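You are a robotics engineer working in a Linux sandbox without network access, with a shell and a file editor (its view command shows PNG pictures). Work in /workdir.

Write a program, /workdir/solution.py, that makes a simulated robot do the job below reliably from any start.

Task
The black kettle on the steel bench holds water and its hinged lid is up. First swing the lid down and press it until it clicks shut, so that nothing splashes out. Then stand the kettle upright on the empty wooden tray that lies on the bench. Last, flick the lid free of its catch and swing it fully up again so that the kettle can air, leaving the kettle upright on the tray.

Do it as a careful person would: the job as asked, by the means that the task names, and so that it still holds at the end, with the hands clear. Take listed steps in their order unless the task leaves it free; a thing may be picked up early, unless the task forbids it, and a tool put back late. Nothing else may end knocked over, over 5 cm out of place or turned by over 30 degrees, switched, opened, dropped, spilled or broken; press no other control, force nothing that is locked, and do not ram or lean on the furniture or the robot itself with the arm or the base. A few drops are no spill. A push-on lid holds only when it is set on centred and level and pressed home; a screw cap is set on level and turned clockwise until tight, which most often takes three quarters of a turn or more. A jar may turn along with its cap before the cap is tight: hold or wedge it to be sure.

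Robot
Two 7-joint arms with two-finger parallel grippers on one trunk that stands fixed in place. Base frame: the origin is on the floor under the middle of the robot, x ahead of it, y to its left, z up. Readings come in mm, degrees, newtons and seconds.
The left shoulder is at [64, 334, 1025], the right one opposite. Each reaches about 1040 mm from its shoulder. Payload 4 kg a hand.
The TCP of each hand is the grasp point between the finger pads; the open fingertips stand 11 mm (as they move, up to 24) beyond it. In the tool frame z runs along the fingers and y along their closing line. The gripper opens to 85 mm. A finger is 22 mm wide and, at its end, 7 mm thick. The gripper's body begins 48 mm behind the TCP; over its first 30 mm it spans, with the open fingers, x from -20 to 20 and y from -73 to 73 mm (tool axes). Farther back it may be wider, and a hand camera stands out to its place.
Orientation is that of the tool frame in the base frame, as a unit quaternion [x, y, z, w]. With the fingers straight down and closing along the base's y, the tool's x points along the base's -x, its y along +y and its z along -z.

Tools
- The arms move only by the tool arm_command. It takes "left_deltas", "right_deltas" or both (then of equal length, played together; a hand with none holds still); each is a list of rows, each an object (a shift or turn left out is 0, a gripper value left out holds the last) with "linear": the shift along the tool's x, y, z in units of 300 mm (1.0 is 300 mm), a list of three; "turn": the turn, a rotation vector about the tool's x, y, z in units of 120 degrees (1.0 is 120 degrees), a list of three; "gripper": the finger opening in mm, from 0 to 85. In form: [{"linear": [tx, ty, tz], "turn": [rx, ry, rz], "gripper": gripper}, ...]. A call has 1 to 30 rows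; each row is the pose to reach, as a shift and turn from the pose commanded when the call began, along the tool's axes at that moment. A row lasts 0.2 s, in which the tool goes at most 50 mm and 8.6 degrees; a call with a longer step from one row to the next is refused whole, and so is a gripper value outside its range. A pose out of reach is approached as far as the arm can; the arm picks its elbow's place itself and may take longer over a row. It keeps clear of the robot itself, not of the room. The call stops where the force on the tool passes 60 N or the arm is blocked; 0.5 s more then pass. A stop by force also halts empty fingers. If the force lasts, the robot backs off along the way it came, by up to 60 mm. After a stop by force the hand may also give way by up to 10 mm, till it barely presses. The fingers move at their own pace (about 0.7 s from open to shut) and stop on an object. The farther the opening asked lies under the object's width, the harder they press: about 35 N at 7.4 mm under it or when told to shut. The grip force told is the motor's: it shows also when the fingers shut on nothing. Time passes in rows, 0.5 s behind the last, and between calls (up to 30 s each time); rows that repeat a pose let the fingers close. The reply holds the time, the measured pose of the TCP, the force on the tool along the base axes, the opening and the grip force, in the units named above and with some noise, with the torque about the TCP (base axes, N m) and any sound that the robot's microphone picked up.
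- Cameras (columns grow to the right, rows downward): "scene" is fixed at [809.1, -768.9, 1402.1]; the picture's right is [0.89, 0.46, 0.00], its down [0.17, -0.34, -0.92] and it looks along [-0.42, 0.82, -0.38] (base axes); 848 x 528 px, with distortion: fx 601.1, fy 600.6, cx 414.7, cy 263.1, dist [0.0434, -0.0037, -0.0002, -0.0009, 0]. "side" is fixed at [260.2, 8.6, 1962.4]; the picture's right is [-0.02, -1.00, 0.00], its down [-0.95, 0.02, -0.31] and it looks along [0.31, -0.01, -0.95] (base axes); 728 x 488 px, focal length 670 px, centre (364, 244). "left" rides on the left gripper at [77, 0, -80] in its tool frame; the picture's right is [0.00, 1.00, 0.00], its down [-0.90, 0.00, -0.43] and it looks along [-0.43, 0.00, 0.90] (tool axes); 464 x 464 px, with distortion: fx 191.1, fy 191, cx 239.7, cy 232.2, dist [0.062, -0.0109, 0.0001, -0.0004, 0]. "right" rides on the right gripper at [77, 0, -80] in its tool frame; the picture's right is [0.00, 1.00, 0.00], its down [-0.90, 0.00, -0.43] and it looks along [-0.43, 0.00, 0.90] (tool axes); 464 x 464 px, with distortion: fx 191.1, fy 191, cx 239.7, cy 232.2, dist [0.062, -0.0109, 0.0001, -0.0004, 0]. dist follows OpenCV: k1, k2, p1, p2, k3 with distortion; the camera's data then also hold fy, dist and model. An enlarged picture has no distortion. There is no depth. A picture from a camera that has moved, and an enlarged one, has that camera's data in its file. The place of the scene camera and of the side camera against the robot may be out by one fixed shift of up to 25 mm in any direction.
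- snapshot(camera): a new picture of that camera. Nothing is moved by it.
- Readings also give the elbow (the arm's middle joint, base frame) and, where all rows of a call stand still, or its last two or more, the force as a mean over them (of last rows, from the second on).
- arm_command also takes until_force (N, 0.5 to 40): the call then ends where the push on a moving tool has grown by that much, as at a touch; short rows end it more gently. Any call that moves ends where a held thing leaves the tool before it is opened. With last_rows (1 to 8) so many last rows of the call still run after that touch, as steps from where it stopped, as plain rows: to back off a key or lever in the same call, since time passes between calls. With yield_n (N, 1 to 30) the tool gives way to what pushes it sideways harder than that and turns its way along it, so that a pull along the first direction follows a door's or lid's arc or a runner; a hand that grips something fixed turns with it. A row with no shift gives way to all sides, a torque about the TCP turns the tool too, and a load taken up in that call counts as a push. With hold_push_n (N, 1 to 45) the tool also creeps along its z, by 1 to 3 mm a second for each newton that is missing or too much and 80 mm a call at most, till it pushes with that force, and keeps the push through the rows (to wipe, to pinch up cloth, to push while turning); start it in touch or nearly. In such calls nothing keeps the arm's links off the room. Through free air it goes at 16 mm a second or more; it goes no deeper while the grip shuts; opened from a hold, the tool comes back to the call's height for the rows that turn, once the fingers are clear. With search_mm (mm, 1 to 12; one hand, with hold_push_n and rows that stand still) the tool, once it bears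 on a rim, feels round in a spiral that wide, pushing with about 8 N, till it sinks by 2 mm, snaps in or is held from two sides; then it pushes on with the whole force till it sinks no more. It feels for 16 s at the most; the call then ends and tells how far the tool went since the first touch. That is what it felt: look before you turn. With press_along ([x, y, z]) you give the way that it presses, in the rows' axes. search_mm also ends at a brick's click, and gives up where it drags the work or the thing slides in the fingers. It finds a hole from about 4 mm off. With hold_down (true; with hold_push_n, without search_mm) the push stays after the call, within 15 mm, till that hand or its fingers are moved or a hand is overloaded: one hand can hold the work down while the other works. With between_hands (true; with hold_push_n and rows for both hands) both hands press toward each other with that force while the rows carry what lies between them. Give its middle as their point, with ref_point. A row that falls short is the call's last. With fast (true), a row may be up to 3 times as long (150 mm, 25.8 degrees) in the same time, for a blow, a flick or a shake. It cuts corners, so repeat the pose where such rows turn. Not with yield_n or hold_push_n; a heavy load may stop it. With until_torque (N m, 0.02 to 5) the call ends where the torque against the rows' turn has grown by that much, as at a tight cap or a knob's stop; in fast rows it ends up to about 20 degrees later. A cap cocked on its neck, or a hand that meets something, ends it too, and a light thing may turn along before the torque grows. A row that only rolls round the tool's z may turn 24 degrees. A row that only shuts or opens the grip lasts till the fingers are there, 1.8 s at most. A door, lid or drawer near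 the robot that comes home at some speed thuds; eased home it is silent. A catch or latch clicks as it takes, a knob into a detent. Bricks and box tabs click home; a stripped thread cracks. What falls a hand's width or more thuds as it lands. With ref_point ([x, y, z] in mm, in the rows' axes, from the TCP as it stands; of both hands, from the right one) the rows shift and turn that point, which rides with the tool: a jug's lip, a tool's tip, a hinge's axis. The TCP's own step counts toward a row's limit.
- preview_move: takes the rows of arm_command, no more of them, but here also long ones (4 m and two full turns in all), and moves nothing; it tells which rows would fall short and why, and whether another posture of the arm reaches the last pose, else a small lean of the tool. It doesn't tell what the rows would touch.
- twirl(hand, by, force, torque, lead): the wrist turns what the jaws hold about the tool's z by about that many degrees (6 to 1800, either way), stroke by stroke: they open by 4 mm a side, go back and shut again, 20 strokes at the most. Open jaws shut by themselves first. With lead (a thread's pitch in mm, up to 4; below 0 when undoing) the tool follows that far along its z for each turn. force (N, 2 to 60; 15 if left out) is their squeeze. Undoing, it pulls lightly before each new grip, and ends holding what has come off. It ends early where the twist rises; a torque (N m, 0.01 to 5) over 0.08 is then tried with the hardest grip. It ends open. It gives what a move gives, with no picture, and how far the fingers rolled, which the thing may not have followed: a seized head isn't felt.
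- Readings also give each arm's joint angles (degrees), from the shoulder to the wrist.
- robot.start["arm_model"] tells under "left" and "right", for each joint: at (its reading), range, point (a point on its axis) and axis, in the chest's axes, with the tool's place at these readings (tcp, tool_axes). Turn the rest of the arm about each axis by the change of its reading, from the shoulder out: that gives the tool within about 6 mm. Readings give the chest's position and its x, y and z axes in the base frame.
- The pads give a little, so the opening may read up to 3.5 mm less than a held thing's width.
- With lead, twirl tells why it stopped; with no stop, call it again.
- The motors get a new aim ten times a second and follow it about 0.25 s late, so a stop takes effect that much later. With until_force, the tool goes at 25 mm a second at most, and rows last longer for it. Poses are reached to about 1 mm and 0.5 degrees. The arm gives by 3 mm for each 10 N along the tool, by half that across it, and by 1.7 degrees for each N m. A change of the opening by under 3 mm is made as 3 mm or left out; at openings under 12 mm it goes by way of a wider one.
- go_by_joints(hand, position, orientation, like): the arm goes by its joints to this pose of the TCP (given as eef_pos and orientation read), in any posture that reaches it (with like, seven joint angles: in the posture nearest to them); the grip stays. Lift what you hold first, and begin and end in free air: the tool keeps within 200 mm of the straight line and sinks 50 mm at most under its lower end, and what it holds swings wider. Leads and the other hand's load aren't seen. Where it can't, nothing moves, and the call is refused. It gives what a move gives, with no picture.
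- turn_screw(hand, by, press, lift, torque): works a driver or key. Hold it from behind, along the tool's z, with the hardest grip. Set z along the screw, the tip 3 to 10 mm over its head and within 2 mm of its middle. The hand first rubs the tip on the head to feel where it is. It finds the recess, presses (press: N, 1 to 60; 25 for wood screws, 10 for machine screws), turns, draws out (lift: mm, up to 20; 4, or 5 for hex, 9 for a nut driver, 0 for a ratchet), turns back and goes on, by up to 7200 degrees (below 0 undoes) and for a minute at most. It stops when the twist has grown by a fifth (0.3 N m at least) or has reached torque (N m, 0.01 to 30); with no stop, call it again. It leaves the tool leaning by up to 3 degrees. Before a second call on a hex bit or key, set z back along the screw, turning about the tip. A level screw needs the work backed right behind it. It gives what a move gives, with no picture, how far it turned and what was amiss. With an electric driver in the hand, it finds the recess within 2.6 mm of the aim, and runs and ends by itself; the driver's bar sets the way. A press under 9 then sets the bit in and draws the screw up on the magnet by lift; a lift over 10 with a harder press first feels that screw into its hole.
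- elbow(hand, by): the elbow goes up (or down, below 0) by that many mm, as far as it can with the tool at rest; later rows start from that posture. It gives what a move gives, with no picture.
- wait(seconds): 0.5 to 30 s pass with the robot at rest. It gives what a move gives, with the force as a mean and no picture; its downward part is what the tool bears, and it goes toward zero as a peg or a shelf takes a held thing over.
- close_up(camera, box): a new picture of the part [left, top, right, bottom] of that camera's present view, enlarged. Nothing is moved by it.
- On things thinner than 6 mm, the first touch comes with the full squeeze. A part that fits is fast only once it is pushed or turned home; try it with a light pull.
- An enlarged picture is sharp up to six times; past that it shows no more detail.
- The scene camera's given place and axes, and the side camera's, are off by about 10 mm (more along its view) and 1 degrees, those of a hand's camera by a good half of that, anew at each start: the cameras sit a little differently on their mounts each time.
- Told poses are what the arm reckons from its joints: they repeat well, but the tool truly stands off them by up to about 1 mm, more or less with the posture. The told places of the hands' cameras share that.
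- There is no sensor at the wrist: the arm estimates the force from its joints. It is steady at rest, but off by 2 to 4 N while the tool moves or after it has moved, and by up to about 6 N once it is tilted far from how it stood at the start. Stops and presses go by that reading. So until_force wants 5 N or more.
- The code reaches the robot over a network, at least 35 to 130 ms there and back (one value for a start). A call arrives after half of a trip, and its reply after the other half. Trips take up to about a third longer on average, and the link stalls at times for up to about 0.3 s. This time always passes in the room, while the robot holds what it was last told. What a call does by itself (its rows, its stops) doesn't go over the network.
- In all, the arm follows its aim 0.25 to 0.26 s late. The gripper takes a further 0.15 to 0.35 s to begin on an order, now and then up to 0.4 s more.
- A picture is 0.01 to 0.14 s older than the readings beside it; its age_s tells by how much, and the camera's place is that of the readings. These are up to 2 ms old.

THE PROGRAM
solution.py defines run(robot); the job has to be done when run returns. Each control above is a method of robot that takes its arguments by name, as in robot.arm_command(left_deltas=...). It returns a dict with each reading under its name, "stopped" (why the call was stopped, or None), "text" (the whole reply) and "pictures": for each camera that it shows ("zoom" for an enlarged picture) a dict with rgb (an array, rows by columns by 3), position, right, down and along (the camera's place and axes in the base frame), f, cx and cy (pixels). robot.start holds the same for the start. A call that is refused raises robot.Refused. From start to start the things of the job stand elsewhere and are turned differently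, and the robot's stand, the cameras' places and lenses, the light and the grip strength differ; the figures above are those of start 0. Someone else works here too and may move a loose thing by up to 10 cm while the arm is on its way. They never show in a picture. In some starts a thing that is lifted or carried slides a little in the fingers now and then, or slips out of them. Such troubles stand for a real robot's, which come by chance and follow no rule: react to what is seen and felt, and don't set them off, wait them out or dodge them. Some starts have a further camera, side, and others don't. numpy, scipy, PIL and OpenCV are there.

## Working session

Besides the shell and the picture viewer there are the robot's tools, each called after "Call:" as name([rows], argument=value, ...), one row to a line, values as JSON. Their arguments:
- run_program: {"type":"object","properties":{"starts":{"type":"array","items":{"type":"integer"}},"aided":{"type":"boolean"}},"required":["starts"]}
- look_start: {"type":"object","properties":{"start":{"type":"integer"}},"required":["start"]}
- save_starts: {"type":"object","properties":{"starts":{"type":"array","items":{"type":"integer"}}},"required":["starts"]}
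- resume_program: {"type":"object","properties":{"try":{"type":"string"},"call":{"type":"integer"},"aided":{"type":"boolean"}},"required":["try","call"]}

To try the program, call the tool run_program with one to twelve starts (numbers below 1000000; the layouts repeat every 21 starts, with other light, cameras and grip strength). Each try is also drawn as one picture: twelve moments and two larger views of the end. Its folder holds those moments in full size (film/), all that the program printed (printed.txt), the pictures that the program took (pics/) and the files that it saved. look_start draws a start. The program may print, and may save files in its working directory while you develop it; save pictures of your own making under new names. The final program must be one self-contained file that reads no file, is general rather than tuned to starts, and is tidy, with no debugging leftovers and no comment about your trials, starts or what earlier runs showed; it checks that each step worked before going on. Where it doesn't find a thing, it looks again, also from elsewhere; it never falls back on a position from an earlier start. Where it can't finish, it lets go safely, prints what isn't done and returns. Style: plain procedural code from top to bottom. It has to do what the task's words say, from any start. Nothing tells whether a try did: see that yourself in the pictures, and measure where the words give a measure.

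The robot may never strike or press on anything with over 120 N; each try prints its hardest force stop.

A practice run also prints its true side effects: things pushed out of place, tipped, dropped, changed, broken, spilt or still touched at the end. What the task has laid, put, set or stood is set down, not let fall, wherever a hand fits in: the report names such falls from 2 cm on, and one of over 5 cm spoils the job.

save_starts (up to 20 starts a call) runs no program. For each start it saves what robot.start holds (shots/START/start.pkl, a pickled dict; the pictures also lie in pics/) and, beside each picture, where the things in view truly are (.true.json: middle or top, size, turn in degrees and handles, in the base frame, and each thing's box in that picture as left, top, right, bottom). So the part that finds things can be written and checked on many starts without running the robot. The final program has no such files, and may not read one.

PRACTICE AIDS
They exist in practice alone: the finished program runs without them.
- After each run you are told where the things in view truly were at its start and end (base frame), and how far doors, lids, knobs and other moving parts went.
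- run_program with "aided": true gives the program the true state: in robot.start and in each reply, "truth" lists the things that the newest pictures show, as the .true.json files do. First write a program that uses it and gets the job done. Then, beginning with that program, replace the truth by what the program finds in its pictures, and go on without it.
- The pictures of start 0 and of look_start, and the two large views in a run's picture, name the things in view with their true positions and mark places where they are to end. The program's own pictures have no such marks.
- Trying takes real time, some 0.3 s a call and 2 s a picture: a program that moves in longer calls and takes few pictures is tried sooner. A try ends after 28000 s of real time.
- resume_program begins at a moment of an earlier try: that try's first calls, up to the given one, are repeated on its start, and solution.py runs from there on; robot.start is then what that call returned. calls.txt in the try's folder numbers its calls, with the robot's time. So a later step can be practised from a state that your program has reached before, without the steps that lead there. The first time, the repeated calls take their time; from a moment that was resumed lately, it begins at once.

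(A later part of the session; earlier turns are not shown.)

Call:
run_program(starts=[4200,15310,27323,38433,49564,60695,71826,82957,94088,105219,216310,327422], aided=false)

```text
start 4200: the program ran to its end; ended at 237 s after 154 calls; force stops 0; side effects: none; picture: runs/025_start4200/film.png
truly, at the start (base frame, mm): kettle lid middle [622.0, -226.0, 1105.0], turned to 74.9 degrees (shut 0.0, open 82.0); kettle middle [615.0, -240.0, 948.0], turned 61.0 degrees; wood tray top [555.0, 243.0, 856.0], turned 88.0 degrees
truly, at the end (base frame, mm): kettle lid middle [507.0, 268.0, 1112.0], turned to 81.8 degrees (shut 0.0, open 82.0); kettle middle [525.0, 256.0, 954.0], turned 145.0 degrees; wood tray top [555.0, 243.0, 856.0], turned 88.0 degrees
truly, parts that move: kettle lid turns from 0 (shut) to 82 (open) degrees: 74.9 at the start, -0 to 81.8 on the way, 81.8 at the end; kettle switch turns from 0 (shut) to 14 (open) degrees: 0 at the start, 0 to 0 on the way, 0 at the end; middle bench drawer slides from 0 (shut) to 340 (open) mm: 0 at the start, 0 to 0 on the way, 0 at the end; right box clip turns from 0 (shut) to 198 (open) degrees: 197 at the start, 197 to 197 on the way, 197 at the end; left bench drawer slides from 0 (shut) to 340 (open) mm: 0 at the start, 0 to 0 on the way, 0 at the end
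Done: the kettle stands on the tray with its lid up.

start 15310: the program ran to its end; ended at 255 s after 156 calls; force stops 0; side effects: none; picture: runs/025_start15310/film.png
truly, at the start (base frame, mm): kettle lid middle [572.0, -258.0, 1105.0], turned to 74.9 degrees (shut 0.0, open 82.0); kettle middle [569.0, -273.0, 948.0], turned 77.0 degrees; wood tray top [676.0, 215.0, 856.0], turned -99.0 degrees
truly, at the end (base frame, mm): kettle lid middle [626.0, 233.0, 1112.0], turned to 81.8 degrees (shut 0.0, open 82.0); kettle middle [646.0, 224.0, 954.0], turned 154.0 degrees; wood tray top [676.0, 215.0, 856.0], turned -99.0 degrees
truly, parts that move: kettle lid turns from 0 (shut) to 82 (open) degrees: 74.9 at the start, -0 to 81.8 on the way, 81.8 at the end; kettle switch turns from 0 (shut) to 14 (open) degrees: 0 at the start, 0 to 0 on the way, 0 at the end; middle bench drawer slides from 0 (shut) to 340 (open) mm: 0 at the start, 0 to 0 on the way, 0 at the end; left bench drawer slides from 0 (shut) to 340 (open) mm: 0 at the start, 0 to 0 on the way, 0 at the end; left box clip turns from 0 (shut) to 198 (open) degrees: 197 at the start, 197 to 197 on the way, 197 at the end
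Done: the kettle stands on the tray with its lid up.

start 27323: the program ran to its end; ended at 229 s after 147 calls; force stops 0; side effects: none; picture: runs/025_start27323/film.png
truly, at the start (base frame, mm): kettle lid middle [587.0, -211.0, 1105.0], turned to 74.9 degrees (shut 0.0, open 82.0); kettle middle [602.0, -211.0, 948.0], turned 177.0 degrees; wood tray top [587.0, 151.0, 856.0], turned 22.0 degrees; wooden tray middle [587.0, 151.0, 861.0], turned 22.0 degrees
truly, at the end (base frame, mm): kettle lid middle [536.0, 151.0, 1112.0], turned to 81.8 degrees (shut 0.0, open 82.0); kettle middle [558.0, 150.0, 954.0], turned 176.0 degrees; wood tray top [587.0, 151.0, 856.0], turned 22.0 degrees
truly, parts that move: kettle lid turns from 0 (shut) to 82 (open) degrees: 74.9 at the start, -0 to 81.9 on the way, 81.8 at the end; kettle switch turns from 0 (shut) to 14 (open) degrees: 0 at the start, 0 to 0 on the way, 0 at the end; middle bench drawer slides from 0 (shut) to 340 (open) mm: 0 at the start, 0 to 0 on the way, 0 at the end; right box clip turns from 0 (shut) to 198 (open) degrees: 197 at the start, 197 to 197 on the way, 197 at the end; left box clip turns from 0 (shut) to 198 (open) degrees: 197 at the start, 197 to 197 on the way, 197 at the end
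Done: the kettle stands on the tray with its lid up.

start 38433: the program ran to its end; ended at 214 s after 147 calls; force stops 0; side effects: none; picture: runs/025_start38433/film.png
truly, at the start (base frame, mm): kettle lid middle [586.0, -175.0, 1105.0], turned to 74.9 degrees (shut 0.0, open 82.0); kettle middle [598.0, -166.0, 948.0], turned -143.0 degrees; wood tray top [536.0, 80.0, 856.0], turned -179.0 degrees; wooden tray middle [536.0, 80.0, 861.0], turned -179.0 degrees; kettle switch middle [521.0, -103.0, 872.0], turned to 0.0 degrees (shut 0.0, open 14.0)
truly, at the end (base frame, mm): kettle lid middle [535.0, 25.0, 1112.0], turned to 82.0 degrees (shut 0.0, open 82.0); kettle middle [536.0, 47.0, 954.0], turned -93.0 degrees; wood tray top [536.0, 80.0, 856.0], turned -179.0 degrees
truly, parts that move: kettle lid turns from 0 (shut) to 82 (open) degrees: 74.9 at the start, -0 to 82 on the way, 82 at the end; kettle switch turns from 0 (shut) to 14 (open) degrees: 0 at the start, 0 to 0 on the way, 0 at the end; middle bench drawer slides from 0 (shut) to 340 (open) mm: 0 at the start, 0 to 0 on the way, 0 at the end; right box clip turns from 0 (shut) to 198 (open) degrees: 197 at the start, 197 to 197 on the way, 197 at the end; left box clip turns from 0 (shut) to 198 (open) degrees: 197 at the start, 197 to 197 on the way, 197 at the end
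Done: the kettle stands on the tray with its lid up.

start 49564: the program ran to its end; ended at 246 s after 172 calls; force stops 0; side effects: none; picture: runs/025_start49564/film.png
truly, at the start (base frame, mm): kettle lid middle [616.0, -191.0, 1105.0], turned to 74.9 degrees (shut 0.0, open 82.0); kettle middle [619.0, -177.0, 948.0], turned -104.0 degrees; wood tray top [590.0, 172.0, 856.0], turned -21.0 degrees; kettle switch middle [519.0, -178.0, 872.0], turned to 0.0 degrees (shut 0.0, open 14.0)
truly, at the end (base frame, mm): kettle lid middle [538.0, 185.0, 1112.0], turned to 82.0 degrees (shut 0.0, open 82.0); kettle middle [559.0, 180.0, 954.0], turned 167.0 degrees; wood tray top [590.0, 172.0, 856.0], turned -21.0 degrees
truly, parts that move: kettle lid turns from 0 (shut) to 82 (open) degrees: 74.9 at the start, -0 to 82 on the way, 82 at the end; kettle switch turns from 0 (shut) to 14 (open) degrees: 0 at the start, 0 to 0 on the way, 0 at the end; middle bench drawer slides from 0 (shut) to 340 (open) mm: 0 at the start, 0 to 0 on the way, 0 at the end; right box clip turns from 0 (shut) to 198 (open) degrees: 197 at the start, 197 to 197 on the way, 197 at the end; left box clip turns from 0 (shut) to 198 (open) degrees: 197 at the start, 197 to 197 on the way, 197 at the end
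Done: the kettle stands on the tray with its lid up.

start 60695: the program ran to its end; ended at 249 s after 181 calls; force stops 0; side effects: none; picture: runs/025_start60695/film.png
truly, at the start (base frame, mm): kettle lid middle [631.0, -290.0, 1105.0], turned to 74.9 degrees (shut 0.0, open 82.0); kettle middle [633.0, -275.0, 948.0], turned -101.0 degrees; wood tray top [632.0, 157.0, 856.0], turned 67.0 degrees; kettle switch middle [534.0, -281.0, 872.0], turned to 0.0 degrees (shut 0.0, open 14.0)
truly, at the end (base frame, mm): kettle lid middle [662.0, 112.0, 1112.0], turned to 81.9 degrees (shut 0.0, open 82.0); kettle middle [648.0, 128.0, 954.0], turned -49.0 degrees; wood tray top [632.0, 157.0, 856.0], turned 67.0 degrees
truly, parts that move: kettle lid turns from 0 (shut) to 82 (open) degrees: 74.9 at the start, -0 to 82 on the way, 81.9 at the end; kettle switch turns from 0 (shut) to 14 (open) degrees: 0 at the start, 0 to 0 on the way, 0 at the end; middle bench drawer slides from 0 (shut) to 340 (open) mm: 0 at the start, 0 to 0 on the way, 0 at the end; right box clip turns from 0 (shut) to 198 (open) degrees: 197 at the start, 197 to 197 on the way, 197 at the end; left box clip turns from 0 (shut) to 198 (open) degrees: 197 at the start, 197 to 197 on the way, 197 at the end
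Done: the kettle stands on the tray with its lid up.

start 71826: the program ran to its end; ended at 205 s after 151 calls; force stops 0; side effects: none; picture: runs/025_start71826/film.png
truly, at the start (base frame, mm): kettle lid middle [609.0, -142.0, 1105.0], turned to 74.9 degrees (shut 0.0, open 82.0); kettle middle [597.0, -133.0, 948.0], turned -39.0 degrees; wood tray top [524.0, 306.0, 856.0], turned -17.0 degrees; kettle switch middle [556.0, -223.0, 872.0], turned to 0.0 degrees (shut 0.0, open 14.0)
truly, at the end (base frame, mm): kettle lid middle [569.0, 276.0, 1112.0], turned to 82.0 degrees (shut 0.0, open 82.0); kettle middle [551.0, 288.0, 954.0], turned -34.0 degrees; wood tray top [524.0, 306.0, 856.0], turned -17.0 degrees
truly, parts that move: kettle lid turns from 0 (shut) to 82 (open) degrees: 74.9 at the start, -0 to 82 on the way, 82 at the end; kettle switch turns from 0 (shut) to 14 (open) degrees: 0 at the start, 0 to 0 on the way, 0 at the end; right box clip turns from 0 (shut) to 198 (open) degrees: 197 at the start, 197 to 197 on the way, 197 at the end; middle bench drawer slides from 0 (shut) to 340 (open) mm: 0 at the start, 0 to 0 on the way, 0 at the end; left box clip turns from 0 (shut) to 198 (open) degrees: 197 at the start, 197 to 197 on the way, 197 at the end
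Done: the kettle stands on the tray with its lid up.

start 82957: the program ran to its end; ended at 218 s after 149 calls; force stops 0; side effects: none; picture: runs/025_start82957/film.png
truly, at the start (base frame, mm): kettle lid middle [731.0, -324.0, 1105.0], turned to 74.9 degrees (shut 0.0, open 82.0); kettle middle [739.0, -312.0, 948.0], turned -125.0 degrees; wood tray top [632.0, 230.0, 856.0], turned -51.0 degrees
truly, at the end (base frame, mm): kettle lid middle [657.0, 183.0, 1112.0], turned to 81.9 degrees (shut 0.0, open 82.0); kettle middle [646.0, 202.0, 954.0], turned -62.0 degrees; wood tray top [632.0, 230.0, 856.0], turned -51.0 degrees
truly, parts that move: kettle lid turns from 0 (shut) to 82 (open) degrees: 74.9 at the start, -0 to 82 on the way, 81.9 at the end; kettle switch turns from 0 (shut) to 14 (open) degrees: 0 at the start, 0 to 0 on the way, 0 at the end; middle bench drawer slides from 0 (shut) to 340 (open) mm: 0 at the start, 0 to 0 on the way, 0 at the end; left box clip turns from 0 (shut) to 198 (open) degrees: 197 at the start, 197 to 197 on the way, 197 at the end; right box clip turns from 0 (shut) to 198 (open) degrees: 197 at the start, 197 to 197 on the way, 197 at the end
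Done: the kettle stands on the tray with its lid up.

start 94088: the program ran to its end; ended at 209 s after 147 calls; force stops 0; side effects: none; picture: runs/025_start94088/film.png
truly, at the start (base frame, mm): kettle lid middle [560.0, -162.0, 1105.0], turned to 74.9 degrees (shut 0.0, open 82.0); kettle middle [545.0, -160.0, 948.0], turned -9.0 degrees; wood tray top [487.0, 271.0, 856.0], turned -106.0 degrees; kettle switch middle [553.0, -259.0, 872.0], turned to 0.0 degrees (shut 0.0, open 14.0); wooden tray middle [487.0, 271.0, 861.0], turned -106.0 degrees
truly, at the end (base frame, mm): kettle lid middle [540.0, 254.0, 1112.0], turned to 82.0 degrees (shut 0.0, open 82.0); kettle middle [519.0, 260.0, 954.0], turned -17.0 degrees; wood tray top [487.0, 271.0, 856.0], turned -106.0 degrees
truly, parts that move: kettle lid turns from 0 (shut) to 82 (open) degrees: 74.9 at the start, -0 to 82 on the way, 82 at the end; kettle switch turns from 0 (shut) to 14 (open) degrees: 0 at the start, 0 to 0 on the way, 0 at the end; middle bench drawer slides from 0 (shut) to 340 (open) mm: 0 at the start, 0 to 0 on the way, 0 at the end; right box clip turns from 0 (shut) to 198 (open) degrees: 197 at the start, 197 to 197 on the way, 197 at the end; left box clip turns from 0 (shut) to 198 (open) degrees: 197 at the start, 197 to 197 on the way, 197 at the end
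Done: the kettle stands on the tray with its lid up.

start 105219: the program ran to its end; ended at 237 s after 171 calls; force stops 0; side effects: none; picture: runs/025_start105219/film.png
truly, at the start (base frame, mm): kettle lid middle [632.0, -175.0, 1105.0], turned to 74.9 degrees (shut 0.0, open 82.0); kettle middle [619.0, -167.0, 948.0], turned -34.0 degrees; wood tray top [678.0, 358.0, 856.0], turned -77.0 degrees
truly, at the end (base frame, mm): kettle lid middle [716.0, 394.0, 1112.0], turned to 81.8 degrees (shut 0.0, open 82.0); kettle middle [700.0, 379.0, 954.0], turned 43.0 degrees; wood tray top [678.0, 358.0, 856.0], turned -77.0 degrees
truly, parts that move: kettle lid turns from 0 (shut) to 82 (open) degrees: 74.9 at the start, -0 to 82 on the way, 81.8 at the end; kettle switch turns from 0 (shut) to 14 (open) degrees: 0 at the start, 0 to 0 on the way, 0 at the end; middle bench drawer slides from 0 (shut) to 340 (open) mm: 0 at the start, 0 to 0 on the way, 0 at the end; right box clip turns from 0 (shut) to 198 (open) degrees: 197 at the start, 197 to 197 on the way, 197 at the end; left box clip turns from 0 (shut) to 198 (open) degrees: 197 at the start, 197 to 197 on the way, 197 at the end; left bench drawer slides from 0 (shut) to 340 (open) mm: 0 at the start, 0 to 0 on the way, 0 at the end
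Done: the kettle stands on the tray with its lid up.

start 216310: the program ran to its end; ended at 217 s after 145 calls; force stops 0; side effects: none; picture: runs/025_start216310/film.png
truly, at the start (base frame, mm): kettle lid middle [637.0, -293.0, 1105.0], turned to 74.9 degrees (shut 0.0, open 82.0); kettle middle [632.0, -279.0, 948.0], turned -71.0 degrees; wood tray top [575.0, 195.0, 856.0], turned -10.0 degrees; kettle switch middle [548.0, -332.0, 872.0], turned to 0.0 degrees (shut 0.0, open 14.0)
truly, at the end (base frame, mm): kettle lid middle [610.0, 155.0, 1112.0], turned to 82.0 degrees (shut 0.0, open 82.0); kettle middle [595.0, 171.0, 954.0], turned -50.0 degrees; wood tray top [575.0, 195.0, 856.0], turned -10.0 degrees
truly, parts that move: kettle lid turns from 0 (shut) to 82 (open) degrees: 74.9 at the start, -0 to 82 on the way, 82 at the end; kettle switch turns from 0 (shut) to 14 (open) degrees: 0 at the start, 0 to 0 on the way, 0 at the end; middle bench drawer slides from 0 (shut) to 340 (open) mm: 0 at the start, 0 to 0 on the way, 0 at the end; right bench drawer slides from 0 (shut) to 340 (open) mm: 0 at the start, 0 to 0 on the way, 0 at the end; right box clip turns from 0 (shut) to 198 (open) degrees: 197 at the start, 197 to 197 on the way, 197 at the end; left box clip turns from 0 (shut) to 198 (open) degrees: 197 at the start, 197 to 197 on the way, 197 at the end
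Done: the kettle stands on the tray with its lid up.

start 327422: the program ran to its end; ended at 201 s after 152 calls; force stops 0; side effects: none; picture: runs/025_start327422/film.png
truly, at the start (base frame, mm): kettle lid middle [598.0, -270.0, 1105.0], turned to 74.9 degrees (shut 0.0, open 82.0); kettle middle [583.0, -265.0, 948.0], turned -20.0 degrees; wood tray top [502.0, 160.0, 856.0], turned 0.0 degrees; wooden tray middle [502.0, 160.0, 861.0], turned 0.0 degrees
truly, at the end (base frame, mm): kettle lid middle [554.0, 147.0, 1112.0], turned to 82.0 degrees (shut 0.0, open 82.0); kettle middle [532.0, 150.0, 954.0], turned -9.0 degrees; wood tray top [502.0, 160.0, 856.0], turned 0.0 degrees
truly, parts that move: kettle lid turns from 0 (shut) to 82 (open) degrees: 74.9 at the start, 0 to 82 on the way, 82 at the end; middle bench drawer slides from 0 (shut) to 340 (open) mm: 0 at the start, 0 to 0 on the way, 0 at the end; kettle switch turns from 0 (shut) to 14 (open) degrees: 0 at the start, 0 to 0 on the way, 0 at the end; right box clip turns from 0 (shut) to 198 (open) degrees: 197 at the start, 197 to 197 on the way, 197 at the end; left box clip turns from 0 (shut) to 198 (open) degrees: 197 at the start, 197 to 197 on the way, 197 at the end
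Done: the kettle stands on the tray with its lid up.
```

View /workdir/runs/025_start49564/film.png

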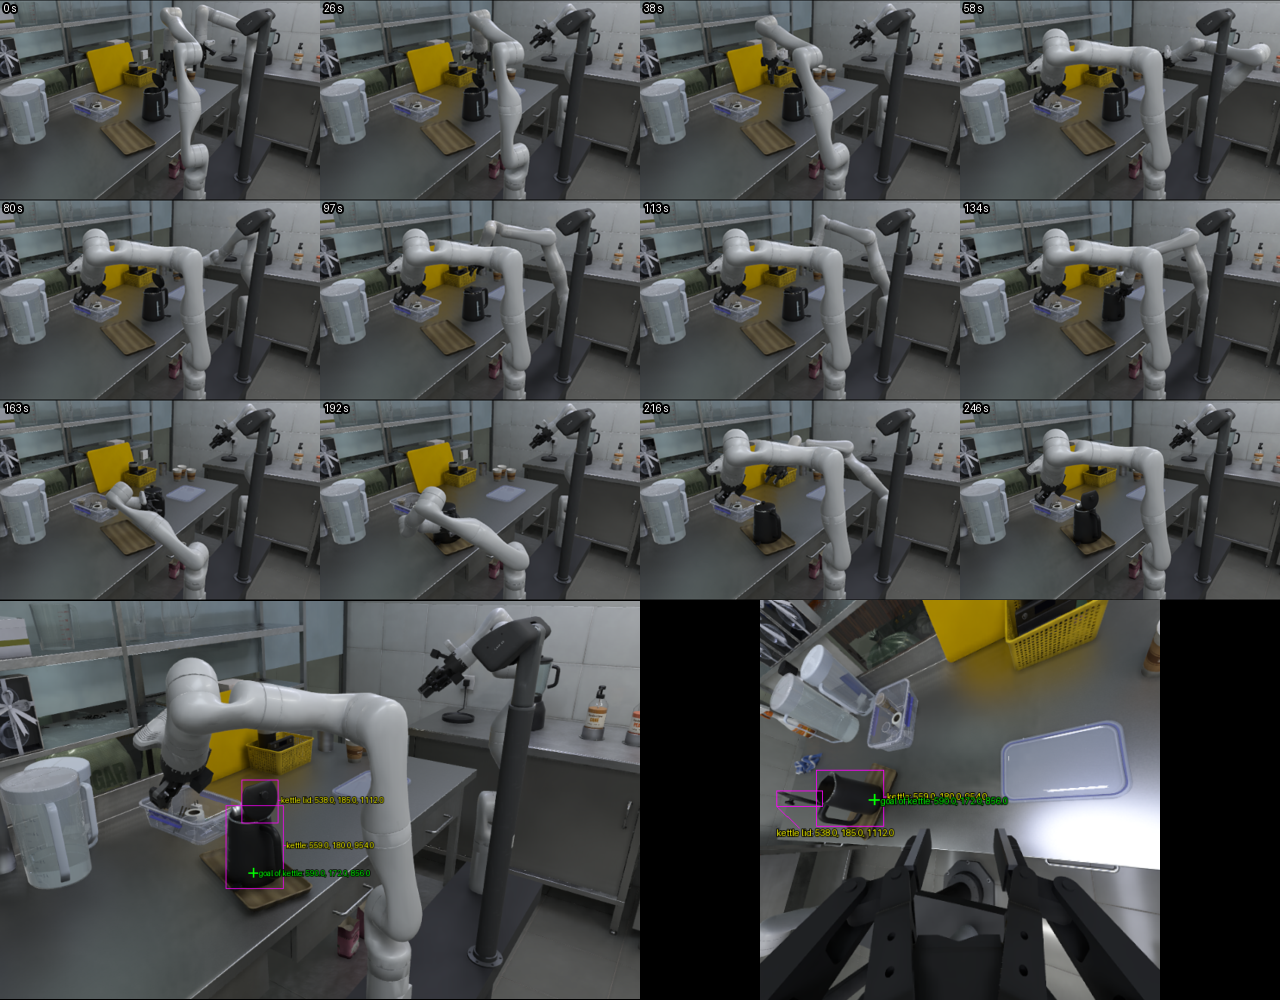

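```bash
cd /workdir; head -c 1500 runs/025_start49564/calls.txt; echo; for d in runs/025_*; do echo $(basename $d) click $(grep -ci click $d/calls.txt) thud $(grep -ci thud $d/calls.txt) $(tail -1 $d/printed.txt); done; ls runs/025_start49564 runs/025_start49564/film
```

```text
1 1.3 s arm_command
2 2.1 s arm_command
3 7.7 s go_by_joints
4 8.8 s wait
5 14.9 s go_by_joints
6 16.0 s wait
7 16.1 s close_up
8 16.2 s close_up
9 17.1 s close_up
10 17.2 s close_up
11 26.1 s go_by_joints
12 27.2 s wait
13 27.3 s preview_move
14 28.5 s arm_command
15 28.6 s close_up
16 31.7 s arm_command
17 31.8 s close_up
18 34.9 s arm_command
19 35.0 s close_up
20 38.1 s arm_command
21 38.2 s close_up
22 39.0 s arm_command
23 45.9 s go_by_joints
24 47.0 s wait
25 51.9 s go_by_joints
26 53.0 s wait
27 53.2 s preview_move
28 54.4 s arm_command
29 54.5 s close_up
30 57.6 s arm_command
31 57.7 s close_up
32 60.8 s arm_command
33 60.9 s close_up
34 63.9 s arm_command
35 64.0 s close_up
36 64.9 s arm_command
37 73.2 s go_by_joints
38 74.3 s wait
39 74.4 s preview_move
40 75.8 s arm_command
41 75.9 s close_up
42 76.0 s close_up
43 77.8 s arm_command
44 77.9 s close_up
45 78.1 s close_up
46 79.9 s arm_command
47 80.0 s close_up
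48 80.2 s close_up
49 82.6 s arm_command
50 82.7 s close_up
51 82.8 s close_up
52 85.0 s arm_command
53 86.9 s arm_command
54 91.5 s arm_command
55 93.3 s arm_command
56 94.5 s arm_command
57 95.9 s arm_command
58 96.7 s arm_command
59 102.2 s go_by_joints
60 103.3 s wait
61 103.4 s close_up
62 103.6 s close_up
63 104.6 s close_up
64 104.8 s close_up
65 105.1 s close_up
66 112.8 s go_by_joints
67 114.0 s wait
68 114.1 s preview_move
69 114.9 s arm_command
70 115.0 s close_up
71 115.1 s close_up
72 117.0 s arm_command
73 117.1 s close_up
74 117.2 s close_up

025_start105219 click 0 thud 0 Done: the kettle stands on the tray with its lid up.
025_start15310 click 0 thud 0 Done: the kettle stands on the tray with its lid up.
025_start216310 click 0 thud 0 Done: the kettle stands on the tray with its lid up.
025_start27323 click 0 thud 0 Done: the kettle stands on the tray with its lid up.
025_start327422 click 0 thud 0 Done: the kettle stands on the tray with its lid up.
025_start38433 click 0 thud 0 Done: the kettle stands on the tray with its lid up.
025_start4200 click 0 thud 0 Done: the kettle stands on the tray with its lid up.
025_start49564 click 0 thud 0 Done: the kettle stands on the tray with its lid up.
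025_start60695 click 0 thud 0 Done: the kettle stands on the tray with its lid up.
025_start71826 click 0 thud 0 Done: the kettle stands on the tray with its lid up.
025_start82957 click 0 thud 0 Done: the kettle stands on the tray with its lid up.
025_start94088 click 0 thud 0 Done: the kettle stands on the tray with its lid up.
runs/025_start49564:
calls.txt
film
film.png
pics
printed.txt
solution.py

runs/025_start49564/film:
00_0s.png
01_26s.png
02_38s.png
03_58s.png
04_80s.png
05_97s.png
06_113s.png
07_134s.png
08_163s.png
09_192s.png
10_216s.png
11_246s.png
```

Call:
run_program(starts=[420012,441013,462014,483015,504016,525017,546018,567019,588020,777001,840009,903007], aided=false)

```text
start 420012: the program ran to its end; ended at 249 s after 171 calls; force stops 0; side effects: none; picture: runs/026_start420012/film.png
truly, at the start (base frame, mm): kettle lid middle [496.0, -321.0, 1105.0], turned to 74.9 degrees (shut 0.0, open 82.0); kettle middle [498.0, -336.0, 948.0], turned 94.0 degrees; wood tray top [693.0, 292.0, 856.0], turned -173.0 degrees; wooden tray middle [693.0, 292.0, 861.0], turned -173.0 degrees
truly, at the end (base frame, mm): kettle lid middle [639.0, 288.0, 1112.0], turned to 81.9 degrees (shut 0.0, open 82.0); kettle middle [661.0, 290.0, 954.0], turned -174.0 degrees; wood tray top [693.0, 292.0, 856.0], turned -173.0 degrees
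truly, parts that move: kettle lid turns from 0 (shut) to 82 (open) degrees: 74.9 at the start, -0 to 81.9 on the way, 81.9 at the end; kettle switch turns from 0 (shut) to 14 (open) degrees: 0 at the start, 0 to 0 on the way, 0 at the end; middle bench drawer slides from 0 (shut) to 340 (open) mm: 0 at the start, 0 to 0 on the way, 0 at the end; left bench drawer slides from 0 (shut) to 340 (open) mm: 0 at the start, 0 to 0 on the way, 0 at the end; left box clip turns from 0 (shut) to 198 (open) degrees: 197 at the start, 197 to 197 on the way, 197 at the end
Done: the kettle stands on the tray with its lid up.

start 441013: the program ran to its end; ended at 245 s after 172 calls; force stops 0; side effects: none; picture: runs/026_start441013/film.png
truly, at the start (base frame, mm): kettle lid middle [749.0, -204.0, 1105.0], turned to 74.9 degrees (shut 0.0, open 82.0); kettle middle [745.0, -190.0, 948.0], turned -75.0 degrees; wood tray top [676.0, 251.0, 856.0], turned 106.0 degrees
truly, at the end (base frame, mm): kettle lid middle [624.0, 229.0, 1112.0], turned to 81.9 degrees (shut 0.0, open 82.0); kettle middle [644.0, 236.0, 954.0], turned -163.0 degrees; wood tray top [676.0, 251.0, 856.0], turned 106.0 degrees
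truly, parts that move: kettle lid turns from 0 (shut) to 82 (open) degrees: 74.9 at the start, -0 to 82 on the way, 81.9 at the end; kettle switch turns from 0 (shut) to 14 (open) degrees: 0 at the start, 0 to 0 on the way, 0 at the end; right box clip turns from 0 (shut) to 198 (open) degrees: 197 at the start, 197 to 197 on the way, 197 at the end; middle bench drawer slides from 0 (shut) to 340 (open) mm: 0 at the start, 0 to 0 on the way, 0 at the end; left bench drawer slides from 0 (shut) to 340 (open) mm: 0 at the start, 0 to 0 on the way, 0 at the end; left box clip turns from 0 (shut) to 198 (open) degrees: 197 at the start, 197 to 197 on the way, 197 at the end
Done: the kettle stands on the tray with its lid up.

start 462014: the program ran to its end; ended at 237 s after 157 calls; force stops 0; side effects: none; picture: runs/026_start462014/film.png
truly, at the start (base frame, mm): kettle lid middle [628.0, -230.0, 1105.0], turned to 74.9 degrees (shut 0.0, open 82.0); kettle middle [624.0, -244.0, 948.0], turned 73.0 degrees; wood tray top [601.0, 182.0, 856.0], turned 46.0 degrees
truly, at the end (base frame, mm): kettle lid middle [557.0, 213.0, 1112.0], turned to 82.0 degrees (shut 0.0, open 82.0); kettle middle [575.0, 200.0, 954.0], turned 142.0 degrees; wood tray top [601.0, 182.0, 856.0], turned 46.0 degrees
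truly, parts that move: kettle lid turns from 0 (shut) to 82 (open) degrees: 74.9 at the start, -0 to 82 on the way, 82 at the end; kettle switch turns from 0 (shut) to 14 (open) degrees: 0 at the start, 0 to 0 on the way, 0 at the end; right box clip turns from 0 (shut) to 198 (open) degrees: 197 at the start, 197 to 197 on the way, 197 at the end; middle bench drawer slides from 0 (shut) to 340 (open) mm: 0 at the start, 0 to 0 on the way, 0 at the end; left box clip turns from 0 (shut) to 198 (open) degrees: 197 at the start, 197 to 197 on the way, 197 at the end
Done: the kettle stands on the tray with its lid up.

start 483015: the program ran to its end; ended at 214 s after 149 calls; force stops 0; side effects: none; picture: runs/026_start483015/film.png
truly, at the start (base frame, mm): kettle lid middle [563.0, -147.0, 1105.0], turned to 74.9 degrees (shut 0.0, open 82.0); kettle middle [578.0, -148.0, 948.0], turned 177.0 degrees; wood tray top [656.0, 236.0, 856.0], turned -90.0 degrees; kettle switch middle [558.0, -50.0, 872.0], turned to 0.0 degrees (shut 0.0, open 14.0)
truly, at the end (base frame, mm): kettle lid middle [605.0, 249.0, 1112.0], turned to 82.0 degrees (shut 0.0, open 82.0); kettle middle [626.0, 245.0, 954.0], turned 166.0 degrees; wood tray top [656.0, 236.0, 856.0], turned -90.0 degrees
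truly, parts that move: kettle lid turns from 0 (shut) to 82 (open) degrees: 74.9 at the start, -0 to 82 on the way, 82 at the end; kettle switch turns from 0 (shut) to 14 (open) degrees: 0 at the start, 0 to 0 on the way, 0 at the end; middle bench drawer slides from 0 (shut) to 340 (open) mm: 0 at the start, 0 to 0 on the way, 0 at the end
Done: the kettle stands on the tray with its lid up.

start 504016: the program ran to its end; ended at 226 s after 150 calls; force stops 0; side effects: none; picture: runs/026_start504016/film.png
truly, at the start (base frame, mm): kettle lid middle [697.0, -337.0, 1105.0], turned to 74.9 degrees (shut 0.0, open 82.0); kettle middle [694.0, -322.0, 948.0], turned -84.0 degrees; wood tray top [574.0, 262.0, 856.0], turned -103.0 degrees
truly, at the end (base frame, mm): kettle lid middle [599.0, 215.0, 1112.0], turned to 82.0 degrees (shut 0.0, open 82.0); kettle middle [589.0, 235.0, 954.0], turned -64.0 degrees; wood tray top [574.0, 262.0, 856.0], turned -103.0 degrees
truly, parts that move: kettle lid turns from 0 (shut) to 82 (open) degrees: 74.9 at the start, -0 to 82 on the way, 82 at the end; middle bench drawer slides from 0 (shut) to 340 (open) mm: 0 at the start, 0 to 0 on the way, 0 at the end; kettle switch turns from 0 (shut) to 14 (open) degrees: 0 at the start, 0 to 0 on the way, 0 at the end; right bench drawer slides from 0 (shut) to 340 (open) mm: 0 at the start, 0 to 0 on the way, 0 at the end
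Done: the kettle stands on the tray with its lid up.

start 525017: the program ran to its end; ended at 217 s after 160 calls; force stops 0; side effects: none; picture: runs/026_start525017/film.png
truly, at the start (base frame, mm): kettle lid middle [703.0, -309.0, 1105.0], turned to 74.9 degrees (shut 0.0, open 82.0); kettle middle [718.0, -310.0, 948.0], turned 175.0 degrees; wood tray top [688.0, 119.0, 856.0], turned 76.0 degrees
truly, at the end (base frame, mm): kettle lid middle [634.0, 124.0, 1112.0], turned to 82.0 degrees (shut 0.0, open 82.0); kettle middle [656.0, 123.0, 954.0], turned 174.0 degrees; wood tray top [688.0, 119.0, 856.0], turned 76.0 degrees
truly, parts that move: kettle lid turns from 0 (shut) to 82 (open) degrees: 74.9 at the start, -0 to 82 on the way, 82 at the end; kettle switch turns from 0 (shut) to 14 (open) degrees: 0 at the start, 0 to 0 on the way, 0 at the end; middle bench drawer slides from 0 (shut) to 340 (open) mm: 0 at the start, 0 to 0 on the way, 0 at the end; right box clip turns from 0 (shut) to 198 (open) degrees: 197 at the start, 197 to 197 on the way, 197 at the end; left box clip turns from 0 (shut) to 198 (open) degrees: 197 at the start, 197 to 197 on the way, 197 at the end
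Done: the kettle stands on the tray with its lid up.

start 546018: the program ran to its end; ended at 230 s after 154 calls; force stops 0; side effects: none; picture: runs/026_start546018/film.png
truly, at the start (base frame, mm): kettle lid middle [721.0, -294.0, 1105.0], turned to 74.9 degrees (shut 0.0, open 82.0); kettle middle [730.0, -283.0, 948.0], turned -129.0 degrees; wood tray top [561.0, 162.0, 856.0], turned -101.0 degrees
truly, at the end (base frame, mm): kettle lid middle [555.0, 111.0, 1112.0], turned to 81.8 degrees (shut 0.0, open 82.0); kettle middle [557.0, 132.0, 954.0], turned -97.0 degrees; wood tray top [561.0, 162.0, 856.0], turned -100.0 degrees
truly, parts that move: kettle lid turns from 0 (shut) to 82 (open) degrees: 74.9 at the start, -0 to 81.8 on the way, 81.8 at the end; kettle switch turns from 0 (shut) to 14 (open) degrees: 0 at the start, 0 to 0 on the way, 0 at the end; middle bench drawer slides from 0 (shut) to 340 (open) mm: 0 at the start, 0 to 0 on the way, 0 at the end; right box clip turns from 0 (shut) to 198 (open) degrees: 197 at the start, 197 to 197 on the way, 197 at the end; right bench drawer slides from 0 (shut) to 340 (open) mm: 0 at the start, 0 to 0 on the way, 0 at the end
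Done: the kettle stands on the tray with its lid up.

start 567019: the program ran to its end; ended at 248 s after 160 calls; force stops 0; side effects: none; picture: runs/026_start567019/film.png
truly, at the start (base frame, mm): kettle lid middle [657.0, -258.0, 1105.0], turned to 74.9 degrees (shut 0.0, open 82.0); kettle middle [653.0, -272.0, 948.0], turned 72.0 degrees; wood tray top [606.0, 210.0, 856.0], turned -6.0 degrees
truly, at the end (base frame, mm): kettle lid middle [557.0, 233.0, 1112.0], turned to 82.0 degrees (shut 0.0, open 82.0); kettle middle [576.0, 223.0, 954.0], turned 149.0 degrees; wood tray top [606.0, 210.0, 856.0], turned -6.0 degrees
truly, parts that move: kettle lid turns from 0 (shut) to 82 (open) degrees: 74.9 at the start, -0 to 82 on the way, 82 at the end; middle bench drawer slides from 0 (shut) to 340 (open) mm: 0 at the start, 0 to 0 on the way, 0 at the end; kettle switch turns from 0 (shut) to 14 (open) degrees: 0 at the start, 0 to 0 on the way, 0 at the end; right box clip turns from 0 (shut) to 198 (open) degrees: 197 at the start, 197 to 197 on the way, 197 at the end; left bench drawer slides from 0 (shut) to 340 (open) mm: 0 at the start, 0 to 0 on the way, 0 at the end
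Done: the kettle stands on the tray with its lid up.

start 588020: the program ran to its end; ended at 221 s after 150 calls; force stops 0; side effects: none; picture: runs/026_start588020/film.png
truly, at the start (base frame, mm): kettle lid middle [488.0, -275.0, 1105.0], turned to 74.9 degrees (shut 0.0, open 82.0); kettle middle [503.0, -279.0, 948.0], turned 165.0 degrees; wood tray top [696.0, 356.0, 856.0], turned 179.0 degrees; kettle switch middle [505.0, -179.0, 872.0], turned to 0.0 degrees (shut 0.0, open 14.0)
truly, at the end (base frame, mm): kettle lid middle [646.0, 332.0, 1112.0], turned to 82.0 degrees (shut 0.0, open 82.0); kettle middle [665.0, 342.0, 954.0], turned -154.0 degrees; wood tray top [696.0, 356.0, 856.0], turned 179.0 degrees
truly, parts that move: kettle lid turns from 0 (shut) to 82 (open) degrees: 74.9 at the start, -0 to 82 on the way, 82 at the end; kettle switch turns from 0 (shut) to 14 (open) degrees: 0 at the start, 0 to 0 on the way, 0 at the end; middle bench drawer slides from 0 (shut) to 340 (open) mm: 0 at the start, 0 to 0 on the way, 0 at the end; left bench drawer slides from 0 (shut) to 340 (open) mm: 0 at the start, 0 to 0 on the way, 0 at the end; left box clip turns from 0 (shut) to 198 (open) degrees: 197 at the start, 197 to 197 on the way, 197 at the end
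Done: the kettle stands on the tray with its lid up.

start 777001: the program ran to its end; ended at 250 s after 152 calls; force stops 0; side effects: none; picture: runs/026_start777001/film.png
truly, at the start (base frame, mm): kettle lid middle [572.0, -258.0, 1105.0], turned to 74.9 degrees (shut 0.0, open 82.0); kettle middle [569.0, -273.0, 948.0], turned 77.0 degrees; wood tray top [676.0, 215.0, 856.0], turned -99.0 degrees
truly, at the end (base frame, mm): kettle lid middle [628.0, 237.0, 1112.0], turned to 82.0 degrees (shut 0.0, open 82.0); kettle middle [648.0, 229.0, 954.0], turned 156.0 degrees; wood tray top [676.0, 215.0, 856.0], turned -99.0 degrees
truly, parts that move: kettle lid turns from 0 (shut) to 82 (open) degrees: 74.9 at the start, -0 to 82 on the way, 82 at the end; kettle switch turns from 0 (shut) to 14 (open) degrees: 0 at the start, 0 to 0 on the way, 0 at the end; middle bench drawer slides from 0 (shut) to 340 (open) mm: 0 at the start, 0 to 0 on the way, 0 at the end; left bench drawer slides from 0 (shut) to 340 (open) mm: 0 at the start, 0 to 0 on the way, 0 at the end; left box clip turns from 0 (shut) to 198 (open) degrees: 197 at the start, 197 to 197 on the way, 197 at the end
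Done: the kettle stands on the tray with its lid up.

start 840009: the program ran to its end; ended at 253 s after 175 calls; force stops 0; side effects: none; picture: runs/026_start840009/film.png
truly, at the start (base frame, mm): kettle lid middle [632.0, -175.0, 1105.0], turned to 74.9 degrees (shut 0.0, open 82.0); kettle middle [619.0, -167.0, 948.0], turned -34.0 degrees; wood tray top [678.0, 358.0, 856.0], turned -77.0 degrees
truly, at the end (base frame, mm): kettle lid middle [714.0, 395.0, 1112.0], turned to 81.8 degrees (shut 0.0, open 82.0); kettle middle [699.0, 379.0, 954.0], turned 44.0 degrees; wood tray top [678.0, 358.0, 856.0], turned -77.0 degrees
truly, parts that move: kettle lid turns from 0 (shut) to 82 (open) degrees: 74.9 at the start, -0 to 82 on the way, 81.8 at the end; kettle switch turns from 0 (shut) to 14 (open) degrees: 0 at the start, 0 to 0 on the way, 0 at the end; middle bench drawer slides from 0 (shut) to 340 (open) mm: 0 at the start, 0 to 0 on the way, 0 at the end; right box clip turns from 0 (shut) to 198 (open) degrees: 197 at the start, 197 to 197 on the way, 197 at the end; left box clip turns from 0 (shut) to 198 (open) degrees: 197 at the start, 197 to 197 on the way, 197 at the end; left bench drawer slides from 0 (shut) to 340 (open) mm: 0 at the start, 0 to 0 on the way, 0 at the end
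Done: the kettle stands on the tray with its lid up.

start 903007: the program ran to its end; ended at 236 s after 149 calls; force stops 0; side effects: none; picture: runs/026_start903007/film.png
truly, at the start (base frame, mm): kettle lid middle [731.0, -324.0, 1105.0], turned to 74.9 degrees (shut 0.0, open 82.0); kettle middle [739.0, -312.0, 948.0], turned -125.0 degrees; wood tray top [632.0, 230.0, 856.0], turned -51.0 degrees
truly, at the end (base frame, mm): kettle lid middle [656.0, 184.0, 1112.0], turned to 81.8 degrees (shut 0.0, open 82.0); kettle middle [647.0, 204.0, 954.0], turned -66.0 degrees; wood tray top [632.0, 230.0, 856.0], turned -51.0 degrees
truly, parts that move: kettle lid turns from 0 (shut) to 82 (open) degrees: 74.9 at the start, -0 to 82 on the way, 81.8 at the end; kettle switch turns from 0 (shut) to 14 (open) degrees: 0 at the start, 0 to 0 on the way, 0 at the end; middle bench drawer slides from 0 (shut) to 340 (open) mm: 0 at the start, 0 to 0 on the way, 0 at the end; right box clip turns from 0 (shut) to 198 (open) degrees: 197 at the start, 197 to 197 on the way, 197 at the end; left box clip turns from 0 (shut) to 198 (open) degrees: 197 at the start, 197 to 197 on the way, 197 at the end
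Done: the kettle stands on the tray with its lid up.
```

```bash
cd /workdir; python3 - <<'E'
import glob,cv2,numpy as np
ims=[]
for d in sorted(glob.glob('runs/02[56]_*')):
    im=cv2.imread(d+'/film.png')[600:1000,0:640]; im=cv2.resize(im,(400,250),interpolation=cv2.INTER_AREA)
    im=(255*(im/255)**0.75).astype(np.uint8); cv2.putText(im,d.split('start')[1],(4,14),0,0.5,(0,255,255),1); ims.append(im)
cv2.imwrite('pics/ends.png',np.vstack([np.hstack(ims[i:i+4]) for i in range(0,24,4)]))
E
cmp solution.py runs/026_start903007/solution.py && cmp solution.py runs/025_start4200/solution.py && echo same; grep -nE "open\(|pickle|truth|DEV|import |#" solution.py | grep -v -- "-----"
```

```text
same
11:import cv2
12:import numpy as np
13:from scipy.spatial.transform import Rotation
19:# The bench, the kettle and the tray.
22:KNOB_REACH = 74.0               # from the hinge to the knob's axis
23:HANDLE_REACH = 124.5            # from the kettle's axis to the handle's upright bar
24:SWITCH_SIDE = -60.0             # the switch's azimuth from the handle
25:LID_UP, LID_STOP = 75.0, 82.0   # the lid stays up from LID_UP on
29:# The robot and how it works.
30:WEIGHTS = (22.9, 15.8, 27.0, 15.5)                        # N: upper arm, forearm, hand, kettle
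31:JOINT_STRENGTH = (38.5, 38.5, 38.5, 38.5, 8.8, 8.8, 8.8)  # N m, from the shoulder to the wrist
39:# Sways: how far a pose may be off along and about x, y and z when it is fitted to pictures.
128:# Balls (x, y, z, radius) in the tool frame that cover the hand behind its fingers.
```

View /workdir/pics/ends.png

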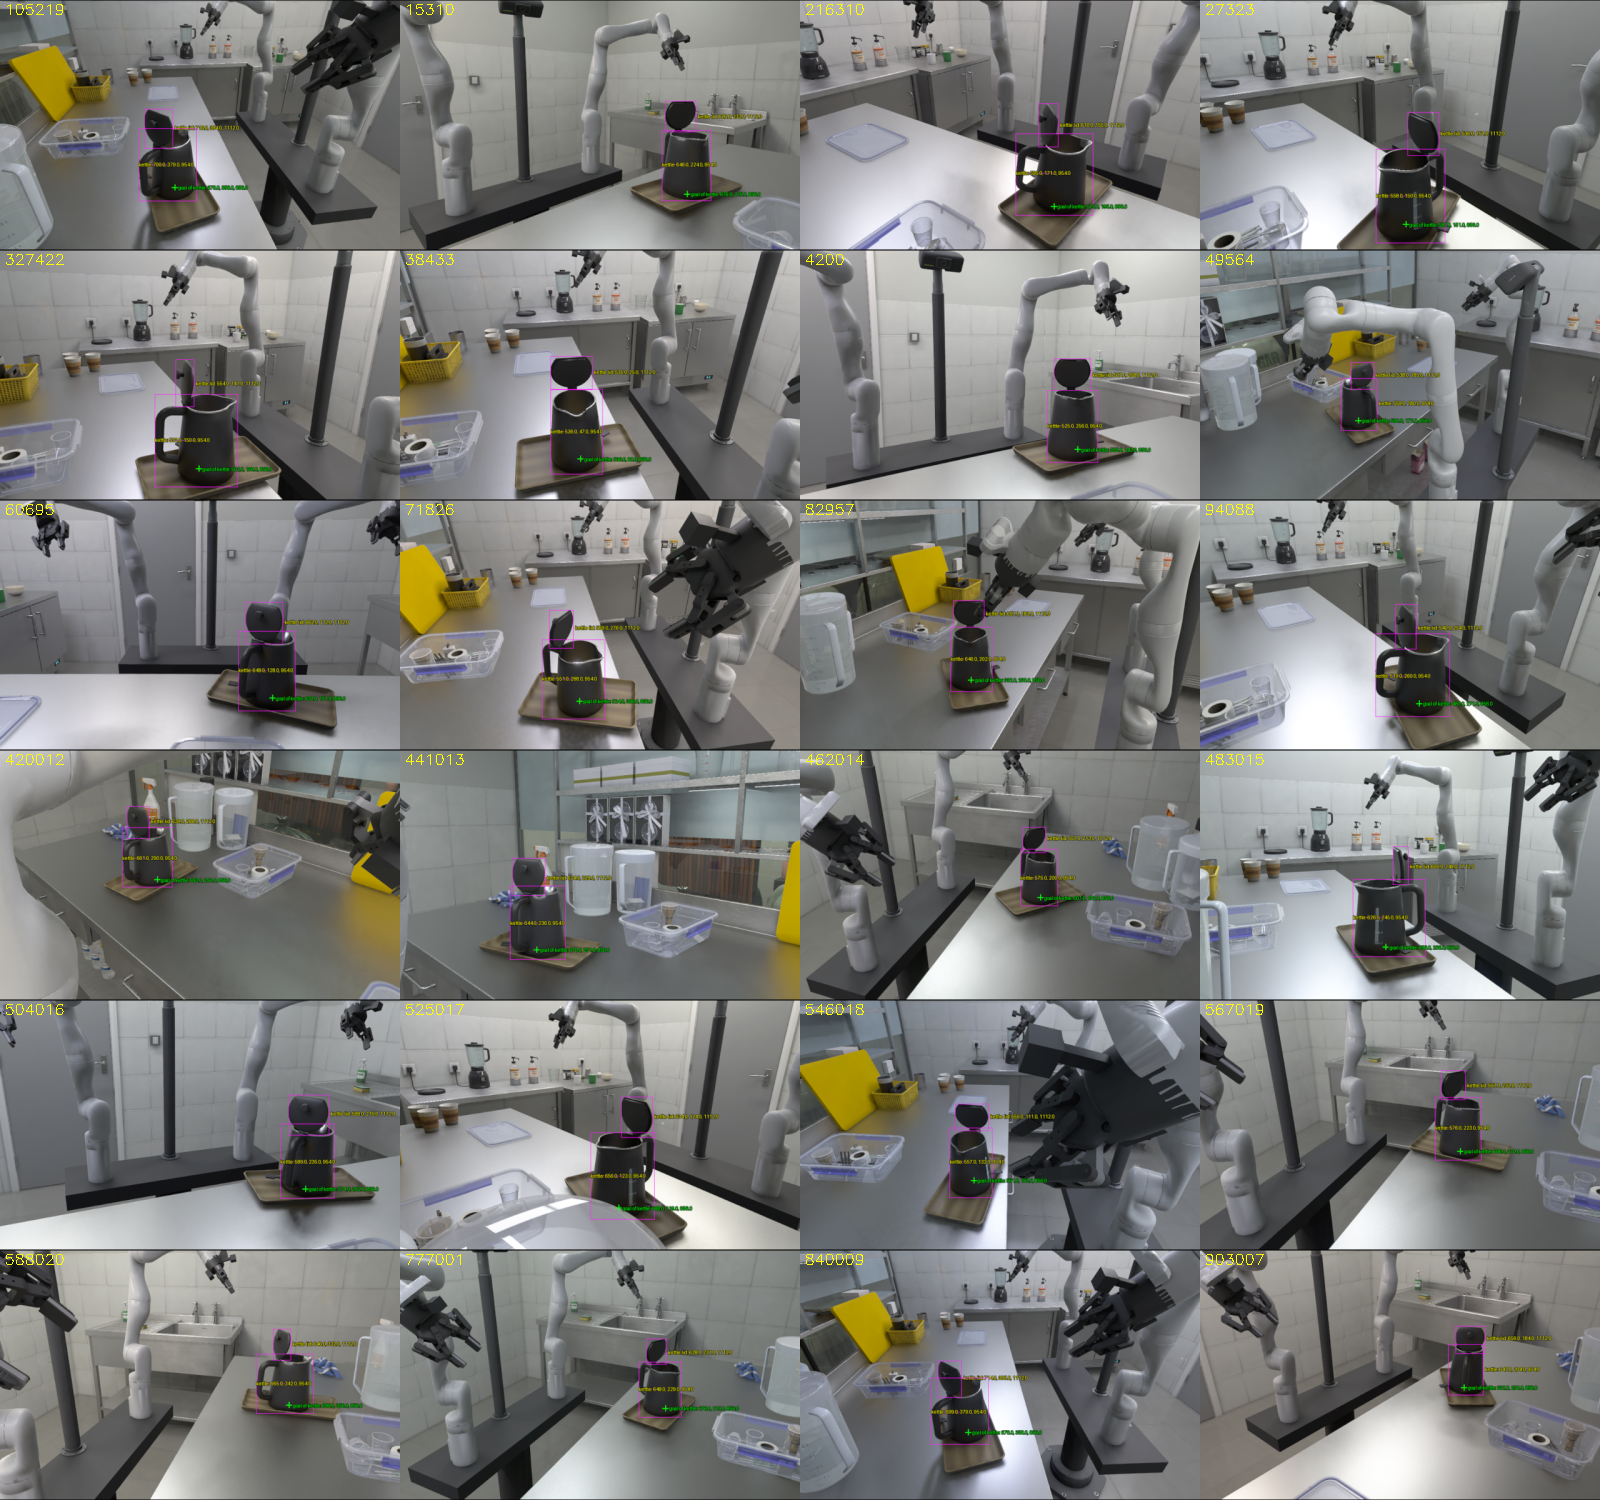

